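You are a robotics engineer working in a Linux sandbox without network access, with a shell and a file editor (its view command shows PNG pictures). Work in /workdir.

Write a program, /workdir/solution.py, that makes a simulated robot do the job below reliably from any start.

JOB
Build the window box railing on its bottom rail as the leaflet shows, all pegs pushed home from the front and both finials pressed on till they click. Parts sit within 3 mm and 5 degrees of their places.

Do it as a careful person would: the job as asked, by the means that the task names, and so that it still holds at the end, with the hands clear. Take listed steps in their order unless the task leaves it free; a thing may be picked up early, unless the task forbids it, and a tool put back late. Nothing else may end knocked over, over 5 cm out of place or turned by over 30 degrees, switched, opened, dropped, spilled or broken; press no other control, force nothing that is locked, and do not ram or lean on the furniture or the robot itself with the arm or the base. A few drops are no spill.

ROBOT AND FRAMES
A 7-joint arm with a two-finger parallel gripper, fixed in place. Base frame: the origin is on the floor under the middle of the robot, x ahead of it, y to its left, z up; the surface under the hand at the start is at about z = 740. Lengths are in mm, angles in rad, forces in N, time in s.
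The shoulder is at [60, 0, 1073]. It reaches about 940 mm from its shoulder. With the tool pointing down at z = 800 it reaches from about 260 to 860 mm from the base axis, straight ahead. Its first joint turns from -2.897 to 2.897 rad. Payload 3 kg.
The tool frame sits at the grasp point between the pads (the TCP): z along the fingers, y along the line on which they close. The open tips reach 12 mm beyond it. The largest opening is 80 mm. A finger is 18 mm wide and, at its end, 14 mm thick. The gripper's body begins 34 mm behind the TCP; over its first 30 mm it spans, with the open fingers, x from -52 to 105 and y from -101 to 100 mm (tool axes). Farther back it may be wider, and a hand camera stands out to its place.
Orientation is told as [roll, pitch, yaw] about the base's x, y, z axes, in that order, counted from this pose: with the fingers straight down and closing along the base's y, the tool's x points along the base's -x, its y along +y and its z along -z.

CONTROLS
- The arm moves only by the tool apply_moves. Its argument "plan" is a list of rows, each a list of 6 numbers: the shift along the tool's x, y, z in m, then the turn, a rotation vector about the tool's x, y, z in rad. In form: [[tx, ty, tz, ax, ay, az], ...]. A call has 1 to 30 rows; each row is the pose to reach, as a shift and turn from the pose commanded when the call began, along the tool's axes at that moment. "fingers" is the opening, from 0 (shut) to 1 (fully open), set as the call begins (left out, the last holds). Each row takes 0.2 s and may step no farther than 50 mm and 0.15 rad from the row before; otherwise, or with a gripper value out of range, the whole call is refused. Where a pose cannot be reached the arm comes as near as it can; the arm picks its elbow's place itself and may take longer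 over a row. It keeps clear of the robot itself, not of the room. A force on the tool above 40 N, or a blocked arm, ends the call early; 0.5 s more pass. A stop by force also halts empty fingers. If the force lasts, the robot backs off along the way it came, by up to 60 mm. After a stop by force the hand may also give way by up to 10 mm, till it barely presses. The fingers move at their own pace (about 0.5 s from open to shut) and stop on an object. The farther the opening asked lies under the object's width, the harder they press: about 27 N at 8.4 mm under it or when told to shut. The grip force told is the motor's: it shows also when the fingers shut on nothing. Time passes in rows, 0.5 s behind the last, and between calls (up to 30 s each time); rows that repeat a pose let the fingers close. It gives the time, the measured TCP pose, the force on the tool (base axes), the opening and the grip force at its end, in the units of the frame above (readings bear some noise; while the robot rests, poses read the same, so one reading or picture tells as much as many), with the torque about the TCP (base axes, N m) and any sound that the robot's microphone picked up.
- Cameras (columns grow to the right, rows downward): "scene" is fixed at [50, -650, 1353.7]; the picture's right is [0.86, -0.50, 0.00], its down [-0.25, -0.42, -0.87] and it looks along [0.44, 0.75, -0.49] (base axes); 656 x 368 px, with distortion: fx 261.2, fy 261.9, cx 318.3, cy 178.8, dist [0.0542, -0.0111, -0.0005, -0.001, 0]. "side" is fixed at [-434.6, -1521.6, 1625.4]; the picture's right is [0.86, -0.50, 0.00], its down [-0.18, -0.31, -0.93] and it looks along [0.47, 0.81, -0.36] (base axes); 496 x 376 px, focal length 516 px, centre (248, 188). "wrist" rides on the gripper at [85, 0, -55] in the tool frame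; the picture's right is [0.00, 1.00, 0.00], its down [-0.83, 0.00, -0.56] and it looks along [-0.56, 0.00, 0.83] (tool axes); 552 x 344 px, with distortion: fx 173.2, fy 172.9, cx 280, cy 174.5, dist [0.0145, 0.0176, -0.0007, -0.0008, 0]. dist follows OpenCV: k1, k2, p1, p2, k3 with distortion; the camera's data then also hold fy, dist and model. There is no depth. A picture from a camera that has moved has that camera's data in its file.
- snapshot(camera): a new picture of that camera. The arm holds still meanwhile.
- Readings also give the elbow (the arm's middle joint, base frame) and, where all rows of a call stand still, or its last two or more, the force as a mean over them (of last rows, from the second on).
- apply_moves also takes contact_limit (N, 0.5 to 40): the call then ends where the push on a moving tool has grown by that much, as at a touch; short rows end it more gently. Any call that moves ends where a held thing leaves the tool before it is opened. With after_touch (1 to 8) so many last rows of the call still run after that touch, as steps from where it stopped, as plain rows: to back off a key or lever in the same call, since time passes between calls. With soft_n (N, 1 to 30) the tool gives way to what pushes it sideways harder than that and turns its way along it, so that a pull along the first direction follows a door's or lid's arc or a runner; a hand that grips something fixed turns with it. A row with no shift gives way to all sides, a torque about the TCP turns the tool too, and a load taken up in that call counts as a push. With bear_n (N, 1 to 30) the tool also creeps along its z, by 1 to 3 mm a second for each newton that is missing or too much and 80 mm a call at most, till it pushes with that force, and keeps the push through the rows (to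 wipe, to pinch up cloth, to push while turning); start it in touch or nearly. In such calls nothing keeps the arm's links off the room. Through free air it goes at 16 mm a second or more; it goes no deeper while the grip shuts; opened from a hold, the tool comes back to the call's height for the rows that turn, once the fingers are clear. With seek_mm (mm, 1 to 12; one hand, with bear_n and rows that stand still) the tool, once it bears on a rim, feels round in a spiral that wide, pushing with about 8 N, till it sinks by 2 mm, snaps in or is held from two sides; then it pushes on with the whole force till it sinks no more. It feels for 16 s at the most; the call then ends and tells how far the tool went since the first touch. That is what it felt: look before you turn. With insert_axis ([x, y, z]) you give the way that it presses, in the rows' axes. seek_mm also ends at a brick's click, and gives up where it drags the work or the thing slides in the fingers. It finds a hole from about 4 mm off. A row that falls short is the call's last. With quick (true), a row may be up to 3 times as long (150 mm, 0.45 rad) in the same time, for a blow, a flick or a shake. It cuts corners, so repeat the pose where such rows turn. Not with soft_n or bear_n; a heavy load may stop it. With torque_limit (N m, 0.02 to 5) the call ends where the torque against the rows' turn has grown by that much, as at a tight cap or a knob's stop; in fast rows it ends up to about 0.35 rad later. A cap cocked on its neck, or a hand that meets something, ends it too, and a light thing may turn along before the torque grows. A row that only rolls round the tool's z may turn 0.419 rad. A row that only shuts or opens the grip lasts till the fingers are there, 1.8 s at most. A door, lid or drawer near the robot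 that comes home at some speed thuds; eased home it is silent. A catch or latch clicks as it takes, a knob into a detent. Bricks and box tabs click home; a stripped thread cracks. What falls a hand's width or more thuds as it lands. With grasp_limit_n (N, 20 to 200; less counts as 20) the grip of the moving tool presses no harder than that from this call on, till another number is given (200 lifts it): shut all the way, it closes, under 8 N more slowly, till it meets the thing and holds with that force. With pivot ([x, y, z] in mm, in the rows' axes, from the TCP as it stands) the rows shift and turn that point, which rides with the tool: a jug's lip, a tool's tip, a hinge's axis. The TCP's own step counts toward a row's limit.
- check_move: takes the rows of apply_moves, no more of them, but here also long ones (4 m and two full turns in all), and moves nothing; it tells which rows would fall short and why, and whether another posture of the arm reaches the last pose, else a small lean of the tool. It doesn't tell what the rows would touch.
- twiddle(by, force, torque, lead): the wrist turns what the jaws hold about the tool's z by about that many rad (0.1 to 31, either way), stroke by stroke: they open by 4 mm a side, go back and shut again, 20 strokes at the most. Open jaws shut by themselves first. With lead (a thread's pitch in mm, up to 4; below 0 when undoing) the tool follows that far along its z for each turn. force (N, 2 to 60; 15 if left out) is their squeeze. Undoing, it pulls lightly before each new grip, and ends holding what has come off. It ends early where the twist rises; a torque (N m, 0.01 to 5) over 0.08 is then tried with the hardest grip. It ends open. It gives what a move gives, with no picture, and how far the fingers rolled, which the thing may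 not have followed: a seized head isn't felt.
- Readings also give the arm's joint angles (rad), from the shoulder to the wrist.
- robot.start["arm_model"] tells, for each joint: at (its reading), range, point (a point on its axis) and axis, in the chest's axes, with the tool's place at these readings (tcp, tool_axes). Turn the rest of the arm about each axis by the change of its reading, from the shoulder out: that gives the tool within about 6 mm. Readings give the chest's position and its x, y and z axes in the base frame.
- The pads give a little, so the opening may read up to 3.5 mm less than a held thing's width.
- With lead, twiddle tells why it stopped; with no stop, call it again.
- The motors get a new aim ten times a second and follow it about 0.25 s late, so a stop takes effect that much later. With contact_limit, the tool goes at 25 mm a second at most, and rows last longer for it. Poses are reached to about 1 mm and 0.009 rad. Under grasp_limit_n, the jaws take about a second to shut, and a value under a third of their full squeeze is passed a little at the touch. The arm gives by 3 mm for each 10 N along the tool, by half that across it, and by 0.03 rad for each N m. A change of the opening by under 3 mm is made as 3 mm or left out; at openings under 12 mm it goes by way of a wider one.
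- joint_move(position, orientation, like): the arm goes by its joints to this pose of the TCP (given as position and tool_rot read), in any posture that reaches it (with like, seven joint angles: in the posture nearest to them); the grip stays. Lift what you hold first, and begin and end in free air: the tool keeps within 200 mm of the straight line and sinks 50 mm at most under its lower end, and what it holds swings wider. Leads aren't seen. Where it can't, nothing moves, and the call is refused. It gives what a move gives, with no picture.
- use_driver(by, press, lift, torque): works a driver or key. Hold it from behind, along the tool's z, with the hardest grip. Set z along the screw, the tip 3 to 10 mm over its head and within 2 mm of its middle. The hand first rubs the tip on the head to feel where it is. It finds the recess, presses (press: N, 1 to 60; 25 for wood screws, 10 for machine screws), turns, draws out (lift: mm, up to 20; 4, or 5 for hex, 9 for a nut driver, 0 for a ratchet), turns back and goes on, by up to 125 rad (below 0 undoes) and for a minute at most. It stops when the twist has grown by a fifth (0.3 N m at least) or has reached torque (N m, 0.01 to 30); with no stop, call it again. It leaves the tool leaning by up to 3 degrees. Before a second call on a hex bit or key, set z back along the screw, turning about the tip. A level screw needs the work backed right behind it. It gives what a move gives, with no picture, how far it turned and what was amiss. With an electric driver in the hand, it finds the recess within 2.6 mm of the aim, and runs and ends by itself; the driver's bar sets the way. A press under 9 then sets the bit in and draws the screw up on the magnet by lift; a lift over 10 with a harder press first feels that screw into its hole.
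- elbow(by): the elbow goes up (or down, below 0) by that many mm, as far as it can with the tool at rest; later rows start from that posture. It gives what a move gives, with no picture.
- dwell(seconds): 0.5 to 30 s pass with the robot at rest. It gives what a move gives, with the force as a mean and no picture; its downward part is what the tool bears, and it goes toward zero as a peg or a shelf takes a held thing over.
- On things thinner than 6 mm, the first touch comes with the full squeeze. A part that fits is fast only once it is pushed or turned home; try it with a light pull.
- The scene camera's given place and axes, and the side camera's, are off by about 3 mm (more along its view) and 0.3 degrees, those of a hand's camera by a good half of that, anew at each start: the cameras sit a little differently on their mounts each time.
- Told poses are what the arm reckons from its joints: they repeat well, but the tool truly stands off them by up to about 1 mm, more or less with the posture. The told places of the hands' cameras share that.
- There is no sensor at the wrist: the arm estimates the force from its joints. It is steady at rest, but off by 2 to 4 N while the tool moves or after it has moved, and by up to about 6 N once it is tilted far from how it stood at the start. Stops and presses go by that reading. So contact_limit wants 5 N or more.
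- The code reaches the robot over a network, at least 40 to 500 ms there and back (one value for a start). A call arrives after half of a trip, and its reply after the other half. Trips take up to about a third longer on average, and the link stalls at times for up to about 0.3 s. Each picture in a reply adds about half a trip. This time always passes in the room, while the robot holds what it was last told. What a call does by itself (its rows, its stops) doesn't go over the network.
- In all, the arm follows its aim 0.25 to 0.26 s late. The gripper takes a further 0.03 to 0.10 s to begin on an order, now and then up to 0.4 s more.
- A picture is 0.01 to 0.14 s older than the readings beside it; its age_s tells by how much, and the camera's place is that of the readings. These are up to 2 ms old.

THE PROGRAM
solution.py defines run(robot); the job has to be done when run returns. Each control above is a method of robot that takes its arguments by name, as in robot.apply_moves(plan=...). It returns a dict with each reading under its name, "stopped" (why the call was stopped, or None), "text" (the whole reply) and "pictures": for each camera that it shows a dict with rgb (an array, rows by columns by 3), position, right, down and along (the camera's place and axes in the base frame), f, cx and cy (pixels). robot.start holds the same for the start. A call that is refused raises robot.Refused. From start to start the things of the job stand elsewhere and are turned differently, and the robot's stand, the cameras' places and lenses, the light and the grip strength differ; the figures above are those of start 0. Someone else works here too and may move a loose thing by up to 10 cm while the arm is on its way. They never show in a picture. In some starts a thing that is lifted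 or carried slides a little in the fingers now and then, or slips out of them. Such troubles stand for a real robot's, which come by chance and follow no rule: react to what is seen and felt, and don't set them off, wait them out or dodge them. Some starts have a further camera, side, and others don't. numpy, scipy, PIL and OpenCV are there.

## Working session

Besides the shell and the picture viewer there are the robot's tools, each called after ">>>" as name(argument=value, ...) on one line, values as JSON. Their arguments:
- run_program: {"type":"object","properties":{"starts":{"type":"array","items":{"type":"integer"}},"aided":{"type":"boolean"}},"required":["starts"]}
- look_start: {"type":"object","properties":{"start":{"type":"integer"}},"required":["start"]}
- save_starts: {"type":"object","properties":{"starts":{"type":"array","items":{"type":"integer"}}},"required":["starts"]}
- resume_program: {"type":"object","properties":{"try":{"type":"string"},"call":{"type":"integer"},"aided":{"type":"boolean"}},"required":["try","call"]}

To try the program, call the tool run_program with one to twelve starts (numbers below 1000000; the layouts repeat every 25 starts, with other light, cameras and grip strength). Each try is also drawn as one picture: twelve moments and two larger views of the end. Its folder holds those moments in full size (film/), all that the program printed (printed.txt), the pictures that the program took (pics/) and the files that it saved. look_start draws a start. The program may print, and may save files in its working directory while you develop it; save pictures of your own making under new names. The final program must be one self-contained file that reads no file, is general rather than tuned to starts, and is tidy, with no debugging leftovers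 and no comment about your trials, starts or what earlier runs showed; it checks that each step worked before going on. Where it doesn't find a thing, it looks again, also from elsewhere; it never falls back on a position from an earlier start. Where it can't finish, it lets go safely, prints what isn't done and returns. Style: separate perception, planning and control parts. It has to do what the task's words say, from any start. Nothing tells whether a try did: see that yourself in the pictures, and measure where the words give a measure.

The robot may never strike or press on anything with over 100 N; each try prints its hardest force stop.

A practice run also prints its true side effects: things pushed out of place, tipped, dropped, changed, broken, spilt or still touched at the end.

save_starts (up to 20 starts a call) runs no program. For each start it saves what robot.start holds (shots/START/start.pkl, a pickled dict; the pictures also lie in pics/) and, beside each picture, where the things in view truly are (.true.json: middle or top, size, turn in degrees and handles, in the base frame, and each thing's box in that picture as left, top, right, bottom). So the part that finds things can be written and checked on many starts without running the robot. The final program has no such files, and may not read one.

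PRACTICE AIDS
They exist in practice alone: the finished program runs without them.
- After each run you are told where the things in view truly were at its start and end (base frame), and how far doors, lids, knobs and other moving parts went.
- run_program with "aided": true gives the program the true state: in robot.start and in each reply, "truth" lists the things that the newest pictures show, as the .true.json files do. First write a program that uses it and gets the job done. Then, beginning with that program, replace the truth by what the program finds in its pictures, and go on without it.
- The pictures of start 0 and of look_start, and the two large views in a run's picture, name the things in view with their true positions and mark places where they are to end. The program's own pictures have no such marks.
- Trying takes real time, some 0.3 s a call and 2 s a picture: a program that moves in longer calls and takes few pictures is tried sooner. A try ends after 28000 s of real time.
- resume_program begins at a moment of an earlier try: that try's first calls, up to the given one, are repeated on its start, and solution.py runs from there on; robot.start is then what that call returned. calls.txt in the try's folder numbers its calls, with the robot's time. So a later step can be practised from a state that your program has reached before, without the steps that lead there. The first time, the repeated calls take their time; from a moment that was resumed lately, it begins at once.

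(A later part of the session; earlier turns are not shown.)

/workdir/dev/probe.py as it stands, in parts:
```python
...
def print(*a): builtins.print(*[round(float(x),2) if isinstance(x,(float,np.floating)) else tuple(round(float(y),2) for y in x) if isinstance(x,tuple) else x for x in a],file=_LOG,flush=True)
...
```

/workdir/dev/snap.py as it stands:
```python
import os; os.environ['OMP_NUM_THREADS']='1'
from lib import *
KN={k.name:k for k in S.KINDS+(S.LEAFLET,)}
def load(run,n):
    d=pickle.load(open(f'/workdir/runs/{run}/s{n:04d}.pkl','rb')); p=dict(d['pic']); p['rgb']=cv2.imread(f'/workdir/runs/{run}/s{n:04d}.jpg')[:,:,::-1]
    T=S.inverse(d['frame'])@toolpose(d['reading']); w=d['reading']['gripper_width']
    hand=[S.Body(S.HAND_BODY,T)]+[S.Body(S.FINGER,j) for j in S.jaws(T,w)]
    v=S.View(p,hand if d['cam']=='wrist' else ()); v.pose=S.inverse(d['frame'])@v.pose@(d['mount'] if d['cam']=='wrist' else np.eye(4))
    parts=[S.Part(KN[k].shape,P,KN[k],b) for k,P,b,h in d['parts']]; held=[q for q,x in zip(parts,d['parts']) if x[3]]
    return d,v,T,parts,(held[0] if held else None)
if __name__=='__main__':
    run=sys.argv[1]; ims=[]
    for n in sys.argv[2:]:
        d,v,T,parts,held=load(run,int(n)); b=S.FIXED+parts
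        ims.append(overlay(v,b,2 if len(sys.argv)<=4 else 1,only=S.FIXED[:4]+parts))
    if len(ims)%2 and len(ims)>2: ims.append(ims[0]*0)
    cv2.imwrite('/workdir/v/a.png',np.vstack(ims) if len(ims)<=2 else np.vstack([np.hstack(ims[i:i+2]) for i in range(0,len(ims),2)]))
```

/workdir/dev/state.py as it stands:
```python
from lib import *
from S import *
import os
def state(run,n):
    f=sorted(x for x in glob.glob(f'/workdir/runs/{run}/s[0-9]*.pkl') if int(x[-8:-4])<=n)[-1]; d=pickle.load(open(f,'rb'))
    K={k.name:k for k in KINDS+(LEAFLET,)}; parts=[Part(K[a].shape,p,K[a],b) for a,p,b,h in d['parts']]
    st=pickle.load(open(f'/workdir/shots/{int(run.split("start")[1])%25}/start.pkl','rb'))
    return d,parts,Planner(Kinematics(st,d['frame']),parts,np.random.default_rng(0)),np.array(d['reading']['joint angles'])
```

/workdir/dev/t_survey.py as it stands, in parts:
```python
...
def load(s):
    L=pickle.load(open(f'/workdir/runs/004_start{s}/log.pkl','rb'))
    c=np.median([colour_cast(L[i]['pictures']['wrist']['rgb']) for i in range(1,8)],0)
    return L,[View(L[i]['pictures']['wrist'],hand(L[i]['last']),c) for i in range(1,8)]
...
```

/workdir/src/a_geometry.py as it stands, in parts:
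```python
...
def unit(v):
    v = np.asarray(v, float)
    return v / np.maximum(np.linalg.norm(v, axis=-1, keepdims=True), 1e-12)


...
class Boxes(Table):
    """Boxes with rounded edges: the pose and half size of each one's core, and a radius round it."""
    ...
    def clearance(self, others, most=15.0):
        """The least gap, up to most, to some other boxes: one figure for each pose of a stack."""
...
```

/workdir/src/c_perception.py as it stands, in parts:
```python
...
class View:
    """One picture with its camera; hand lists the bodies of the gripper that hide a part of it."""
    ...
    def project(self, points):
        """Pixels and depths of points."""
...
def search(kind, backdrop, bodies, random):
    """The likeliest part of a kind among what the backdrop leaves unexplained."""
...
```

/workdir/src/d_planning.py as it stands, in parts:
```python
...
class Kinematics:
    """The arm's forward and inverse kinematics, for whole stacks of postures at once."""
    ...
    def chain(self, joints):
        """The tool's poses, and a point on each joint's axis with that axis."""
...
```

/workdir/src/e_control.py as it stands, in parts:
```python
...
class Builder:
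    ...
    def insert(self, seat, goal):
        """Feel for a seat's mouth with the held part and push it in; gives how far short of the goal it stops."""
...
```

View /workdir/v/a.png

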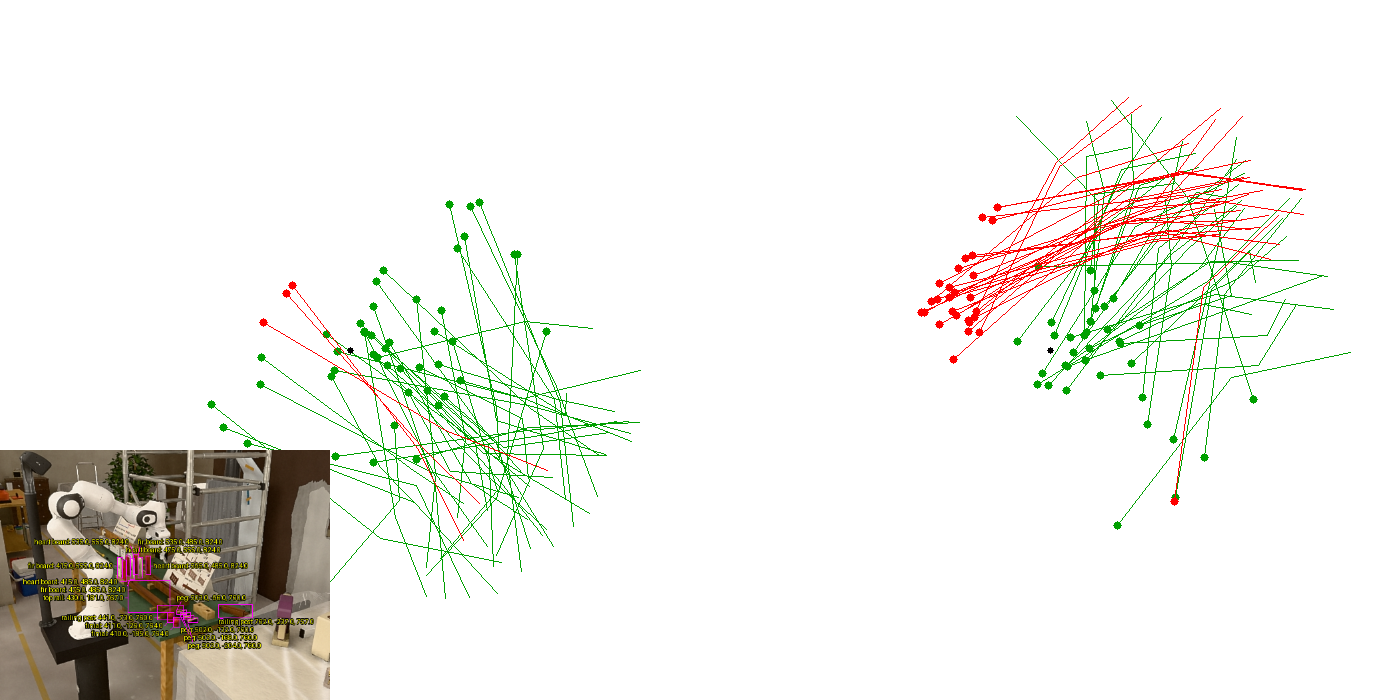

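```bash
cd /workdir; cat > /tmp/d.py <<'EOF'
import sys; sys.path.insert(0,'/workdir/dev')
from state import *
ims=[]
for s in range(25):
    st=pickle.load(open(f'/workdir/shots/{s}/start.pkl','rb'))
    if 'side' not in st['pictures'] or len(ims)>=4 or s in (1,2,3): continue
    v=View(st['pictures']['side']); print(s,v.eye,st['chest position'],st['arm_model']['point'][0])
    im=cv2.resize(v.rgb[:,:,::-1].astype(np.uint8),None,fx=2.5,fy=2.5,interpolation=cv2.INTER_CUBIC)
    f=lambda p:np.int32((v.project(np.array(p,float))[0]+.5)*2.5)
    for x in range(-300,201,100):
        cv2.line(im,tuple(f([x,-200,740])),tuple(f([x,300,740])),(0,255,255) if x else (0,0,255),1)
    for y in range(-200,301,100): cv2.line(im,tuple(f([-300,y,740])),tuple(f([200,y,740])),(255,255,0) if y else (0,0,255),1)
    c=f([-60,80,1150]); ims.append(cv2.getRectSubPix(im,(400,940),(float(c[0]),470.)))
cv2.imwrite('/workdir/v/a.png',np.hstack(ims))
EOF
python /tmp/d.py
```

```text
0 [ -434.6 -1521.6  1625.4] [-0.2, -0.1, 1072.9] [60.0, 0.0, 0.0]
4 [-1484.9  3413.5  2059.5] [0.1, 0.0, 1073.1] [60.0, 0.0, 0.0]
5 [  799.7 -1238.   1676.3] [0.1, 0.0, 1073.1] [60.0, 0.0, 0.0]
6 [ -329.6 -1356.2  1616.5] [0.1, 0.1, 1073.0] [60.0, 0.0, 0.0]
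```

View /workdir/v/a.png

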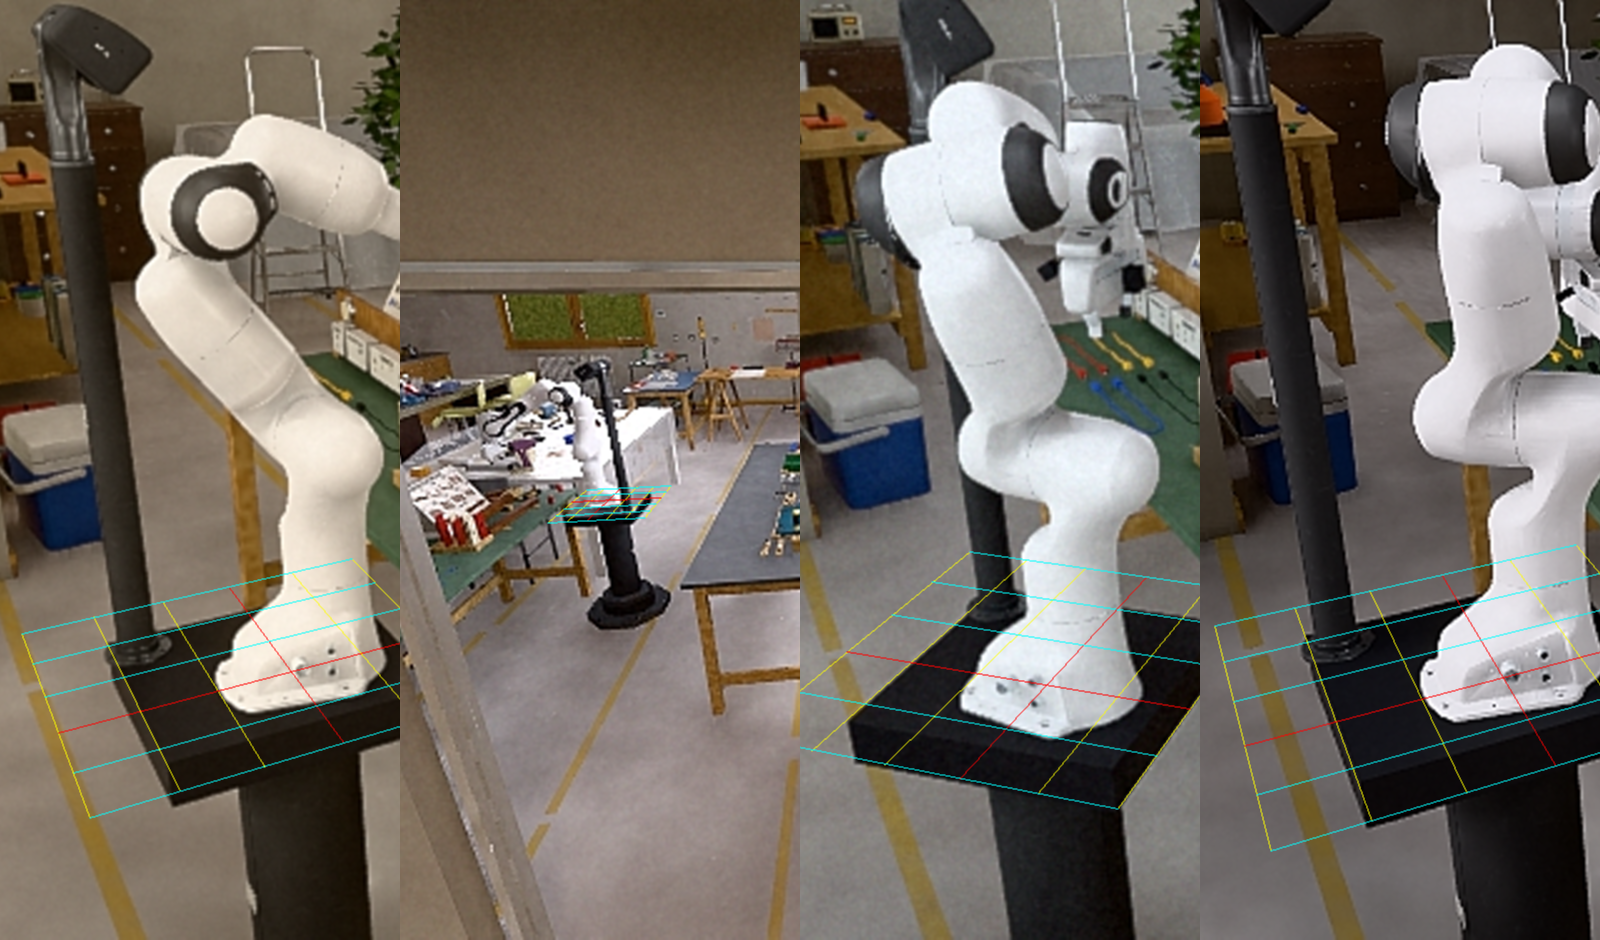

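```bash
cd /workdir; cat > /tmp/d.py <<'EOF'
import sys; sys.path.insert(0,'/workdir/dev')
from state import *
import re
A=[];R=[]
for s in (17,19):
    G,st,out=pickle.load(open(f'/workdir/runs/011_start{s}/self.pkl','rb')); K=Kinematics(st); L=open(f'/workdir/runs/011_start{s}/log.txt').read().split('\n')
    R+=[[np.array(eval(x)) for x in re.search(r'FROM (.*) TO (.*)',l).groups()] for l in L if 'REFUSED' in l]
    A+=[q for n,q,m,_ in out]; A+=[a for a,b in R]
mast=Boxes.rods(np.array([[-165,170,740.]]),np.array([[-165,170,1600.]]),[30.])
def gaps(Q,w=55):
    T,p,a=K.chain(np.array(Q)); top=p[:,0]+316*a[:,2]*np.sign(a[:,2,2:3]*0+((p[:,3]-p[:,0])*a[:,2]).sum(1,keepdims=True))
    rods=[(p[:,0],top-40*unit(top-p[:,0])),(p[:,3]-w*a[:,3],p[:,3]+w*a[:,3]),(p[:,3],p[:,5])]
    return np.array([Boxes.rods(u[:,None],v[:,None],[0.]).clearance(mast,300.) for u,v in rods]).T
g=gaps(A); print('accepted',[np.sort(g[:,k])[:12].round() for k in range(3)])
r=np.array([gaps(np.linspace(a,b,10)).min(0) for a,b in R]); print(r.round().astype(int).tolist())
print(gaps([state('010_start17',100)[3],state('010_start19',112)[3]]))
T,p,a=K.chain(K.zero); print((p[0,3]-p[0,0])@a[0,2],a[0].round(2),p[0].round())
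EOF
python /tmp/d.py; grep -n -A4 ' # 111 \| # 112 ' runs/010_start19/log.txt | cut -c1-220 | head
```

```text
accepted [array([37., 38., 40., 40., 40., 59., 66., 69., 70., 70., 72., 74.]), array([43., 45., 50., 51., 54., 54., 55., 55., 56., 57., 58., 58.]), array([73., 76., 77., 77., 86., 86., 86., 88., 92., 92., 94., 96.])]
[[26, 53, 51], [57, 49, 90], [39, 32, 49], [108, 14, 31], [108, 14, 31], [108, 14, 31], [112, 17, 37], [147, 51, 57], [132, 33, 59], [146, 45, 67], [161, 63, 72], [201, 116, 102], [162, 86, 60], [184, 97, 84], [144, 81, 35], [55, -30, -5], [55, -30, -5], [76, -13, -8], [104, 20, 20], [54, -30, -20], [138, 71, 28], [115, 36, 27], [145, 46, 82], [0, 51, 37], [17, 70, 62], [17, 70, 62], [11, 55, 51], [91, -15, -3], [91, -15, -3], [83, -24, 12], [105, 8, 47], [136, 46, 0], [136, 46, 0], [165, 70, 43], [175, 76, 63], [219, 300, 300], [219, 300, 300]]
[[234.83 300.   300.  ]
 [226.43 164.32 168.28]]
315.9675810057919 [[ 0.    0.    1.  ]
 [-0.81  0.59  0.  ]
 [-0.01 -0.01  1.  ]
 [-0.81  0.59 -0.  ]
 [ 0.47  0.65 -0.6 ]
 [-0.81  0.59 -0.  ]
 [ 0.    0.   -1.  ]] [[  60.   -0. 1073.]
 [  60.   -0. 1073.]
 [  57.   -4. 1389.]
 [ 106.   63. 1390.]
 [ 315.  352. 1226.]
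 [ 315.  352. 1226.]
 [ 367.  423. 1119.]]
129:  # 111 snap
130-  confirm post True [-0.6  0.8 -1.  -0.1 -0.3  0.2] 0.50 0.82 4984
131:  # 112 apply 188.0 {'plan': 3} [-302.7 -102.8   28.1] F [ 1. -2.  4.] w 36.0   {'out of reach, approached as far as the arm can': "row 3 (row 3: the arm would meet the robot's body; short by 11.0 mm and 0.0 rad)"}
132-  # 113 apply 188.9 {'plan': 1} [-302.6 -102.7   28.2] F [ 1. -2.  4.] w 36.0   {'out of reach, approached as far as the arm can': "row 1 (row 1: the arm would meet the robot's body; short by 8.0 mm and 0.0 rad)"}
133-SETBACK the arm was stopped: None # 113
134-  # 114 apply 192.4 {'plan': 8} [-339.5  -12.7  236. ] F [ 1. -1.  3.] w 36.0   
135-SETBACK the arm was stopped: None # 114
```

```bash
cd /workdir; cat dev/truth.py | head -20; python dev/truth.py 010_start12 | head -12 | cut -c1-150;  python dev/truth.py 010_start16 | cut -c1-150 | grep -i heart | head; grep -n -B3 -A2 'passed\|above' runs/010_start16/log.txt | cut -c1-200; grep -n 'snap.}' runs/010_start1[2-8]/log.txt | cut -c1-150 | head -14
```

```text
from snap import *
from lay import layout
def track(run,verbose=True):
    _,B,yaw=layout(int(run.split('start')[1])%25); last=[]
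    for f in sorted(glob.glob(f'/workdir/runs/{run}/s*.pkl')):
        d=pickle.load(open(f,'rb')); T=S.inverse(d['frame'])@toolpose(d['reading']); new=[]
        for t in d['truth'] or []:
            c=S.place(S.inverse(B),t['centre'])
            if not any(n==t['name'] and np.linalg.norm(c-p)<4 for n,p in last): new.append((t['name'],c,t['tilt']))
        last+=[x[:2] for x in new]
        if new and len(last)>len(new): print(f[-8:-4],'tool',T[:3,3].round(),[(n,c.round().astype(int).tolist(),t) for n,c,t in new])
if __name__=='__main__': track(sys.argv[1])
0043 tool [-186. -311.   69.] [('railing post', [-112, -300, 72], 95)]
0052 tool [ -5. 200. 251.] [('railing post', [-2, 201, 176], 0)]
0059 tool [-55. 200. 212.] [('railing post', [0, 200, 129], 0)]
0113 tool [-193. -281.   60.] [('railing post', [-221, -208, 57], 90)]
0121 tool [   4. -200.  253.] [('railing post', [-1, -200, 177], 1)]
0126 tool [  48. -200.  231.] [('railing post', [0, -200, 129], 0)]
0138 tool [ -99. -408.   73.] [('finial', [-164, -289, 24], 0)]
0143 tool [ -84. -392.   68.] [('peg', [-62, -388, 61], 1), ('finial', [-174, -274, 24], 0)]
0148 tool [-82. 196.  52.] [('peg', [-59, 201, 46], 10)]
0153 tool [-68. 172.  94.] [('peg', [-32, 200, 44], 16)]
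0164 tool [-101.  179.   91.] [('peg', [-10, 200, 44], 15)]
0175 tool [ -89. -198.   71.] [('finial', [-89, -197, 64], 0)]
0044 tool [ 23. 300. 193.] [('heart board', [30, 300, 117], 0)]
0048 tool [ 22. 370. 194.] [('heart board', [30, 370, 119], 1)]
0053 tool [-11. 369. 196.] [('heart board', [30, 371, 84], 0)]
0213 tool [-150.  300.  184.] [('heart board', [-151, 300, 118], 0)]
0219 tool [  -0. -154.  221.] [('heart board', [1, -154, 154], 0)]
0224 tool [  -0. -153.  231.] [('heart board', [0, -153, 118], 0)]
0234 tool [-90. 369. 184.] [('heart board', [-90, 370, 118], 0)]
0239 tool [ -0. -52. 220.] [('heart board', [1, -52, 155], 1)]
0244 tool [ -0. -60. 233.] [('heart board', [0, -51, 118], 0)]
0254 tool [-31. 370. 184.] [('heart board', [-30, 370, 118], 0)]
177-  # 147 apply 283.5 {'plan': 7} [-96.  188.4  64.7] F [-0. -1.  1.] w 0.0   
178-  # 148 apply 284.9 {'plan': 2} [-89.2 194.5  46.8] F [ 1.  0. -1.] w 0.0   
179-  # 149 apply 290.1 {'plan': 26, 'contact_limit': 18} [-58.1 195.   48.7] F [-7. -2.  4.] w 0.0  stopped in row 21:  
180:  # 150 apply 293.6 {'plan': 10, 'contact_limit': 30} [-57.2 196.2  48.8] F [-9.  2.  2.] w 0.0  stopped in row 10: the force on the tool passed its limit at 42 N (the readings are from after the 
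181-  # 151 apply 295.4 {'plan': 5} [-87.1 194.9  49.4] F [ 3. -0. -1.] w 0.0   {'stops so far': '1, the hardest at 42 N'}
182-  # 152 apply 297.1 {'plan': 4} [-104.3  179.2   93.4] F [ 2. -1. -2.] w 0.0   {'stops so far': '1, the hardest at 42 N'}
runs/010_start12/log.txt:665:  # 551 apply 788.9 {'plan': 15, 'contact_limit': 18} [  1.1 199.8 276.2] F [0. 2. 2.] w 0.0  stopped in row 12:  {'heard
runs/010_start12/log.txt:696:  # 576 apply 822.2 {'plan': 3, 'contact_limit': 8.0} [   4.5 -195.9  250.8] F [-0.  2. -1.] w 32.2  stopped in row 3:  {
runs/010_start13/log.txt:568:  # 460 apply 732.6 {'plan': 16, 'contact_limit': 18} [ -0.8 200.7 277.7] F [-1. -1.  3.] w 0.0  stopped in row 12:  {'he
runs/010_start13/log.txt:594:  # 480 apply 763.3 {'plan': 11, 'contact_limit': 8.0} [   0.8 -200.2  248.4] F [-0. -2.  1.] w 31.5  stopped in row 11: 
runs/010_start14/log.txt:633:  # 528 apply 804.0 {'plan': 15, 'contact_limit': 18} [  2.1 201.6 277.2] F [-0. -2. -0.] w 0.0  stopped in row 11:  {'he
runs/010_start14/log.txt:676:  # 563 apply 855.0 {'plan': 15, 'contact_limit': 18} [   1.  -199.5  276.8] F [ 1. -1.  1.] w 0.0  stopped in row 10:  {
runs/010_start15/log.txt:538:  # 434 apply 746.9 {'plan': 12, 'contact_limit': 28} [  3.1 201.3 277.1] F [-1. -2.  6.] w 0.0  stopped in row 12:  {'he
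runs/010_start15/log.txt:621:  # 505 apply 854.2 {'plan': 15, 'contact_limit': 18} [   0.5 -200.4  277.2] F [-1. -2.  2.] w 0.0  stopped in row 11:  {
runs/010_start18/log.txt:503:  # 405 apply 676.0 {'plan': 2, 'contact_limit': 14} [  0.5 200.  247.8] F [ 1. -2. 14.] w 31.5   {'heard': 'snap'}
runs/010_start18/log.txt:555:  # 447 apply 741.9 {'plan': 15, 'contact_limit': 18} [   2.3 -201.   277.2] F [ 0. -2.  2.] w 0.0  stopped in row 9:  {'
```

```bash
cd /workdir && wc -l src/* dev/*.py && ls runs dev
```

```text
   319 src/a_geometry.py
   357 src/b_models.py
   573 src/c_perception.py
   519 src/d_planning.py
   496 src/e_control.py
     7 dev/build.py
    29 dev/col.py
    21 dev/col2.py
    15 dev/col3.py
    16 dev/col4.py
    38 dev/col5.py
    26 dev/ex2.py
    26 dev/exlib.py
    18 dev/fitboard.py
    55 dev/fitdim.py
    16 dev/held.py
    27 dev/lay.py
    18 dev/lib.py
    13 dev/m_rad.py
    22 dev/m_self.py
    13 dev/m_settle.py
    12 dev/mont.py
    62 dev/probe.py
    12 dev/room.py
    15 dev/slides.py
    17 dev/snap.py
     8 dev/state.py
     9 dev/t_bench.py
    24 dev/t_dbg.py
     9 dev/t_dbg2.py
    40 dev/t_hand.py
    21 dev/t_hand2.py
    10 dev/t_hand3.py
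    10 dev/t_leaf.py
     5 dev/t_like.py
    37 dev/t_plan.py
    16 dev/t_res.py
    23 dev/t_round.py
     8 dev/t_show.py
    29 dev/t_survey.py
    15 dev/top.py
    15 dev/tr.py
    11 dev/tri.py
    12 dev/truth.py
     7 dev/up.py
    19 dev/why.py
    17 dev/zoom2.py
    14 dev/zoomheld.py
  3101 total
dev:
build.py
col.pkl
col.py
col2.py
col3.py
col4.py
col5.py
colours.npy
ex2.py
exlib.py
fitboard.py
fitdim.py
hand.pkl
held.py
lay.py
lay0.pkl
lay1.pkl
lay10.pkl
lay11.pkl
lay2.pkl
lay3.pkl
lay4.pkl
lay5.pkl
lay6.pkl
lay7.pkl
lay8.pkl
lay9.pkl
lg.sh
lib.py
m_rad.py
m_self.py
m_settle.py
mont.py
probe.py
room.py
slides.py
snap.py
state.py
t_bench.py
t_dbg.py
t_dbg2.py
t_hand.py
t_hand2.py
t_hand3.py
t_leaf.py
t_like.py
t_plan.py
t_res.py
t_round.py
t_show.py
t_survey.py
top.py
tr.py
tri.py
truth.py
up.py
why.py
zoom2.py
zoomheld.py

runs:
003_start6
004_start0
004_start1
004_start10
004_start11
004_start2
004_start3
004_start4
004_start5
004_start6
004_start7
004_start8
004_start9
005_start6
006_start6
007_start1
007_start6
008_start6
009_start1
009_start10
009_start3
009_start6
010_start12
010_start13
010_start14
010_start15
010_start16
010_start17
010_start18
010_start19
011_start17
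011_start19
```

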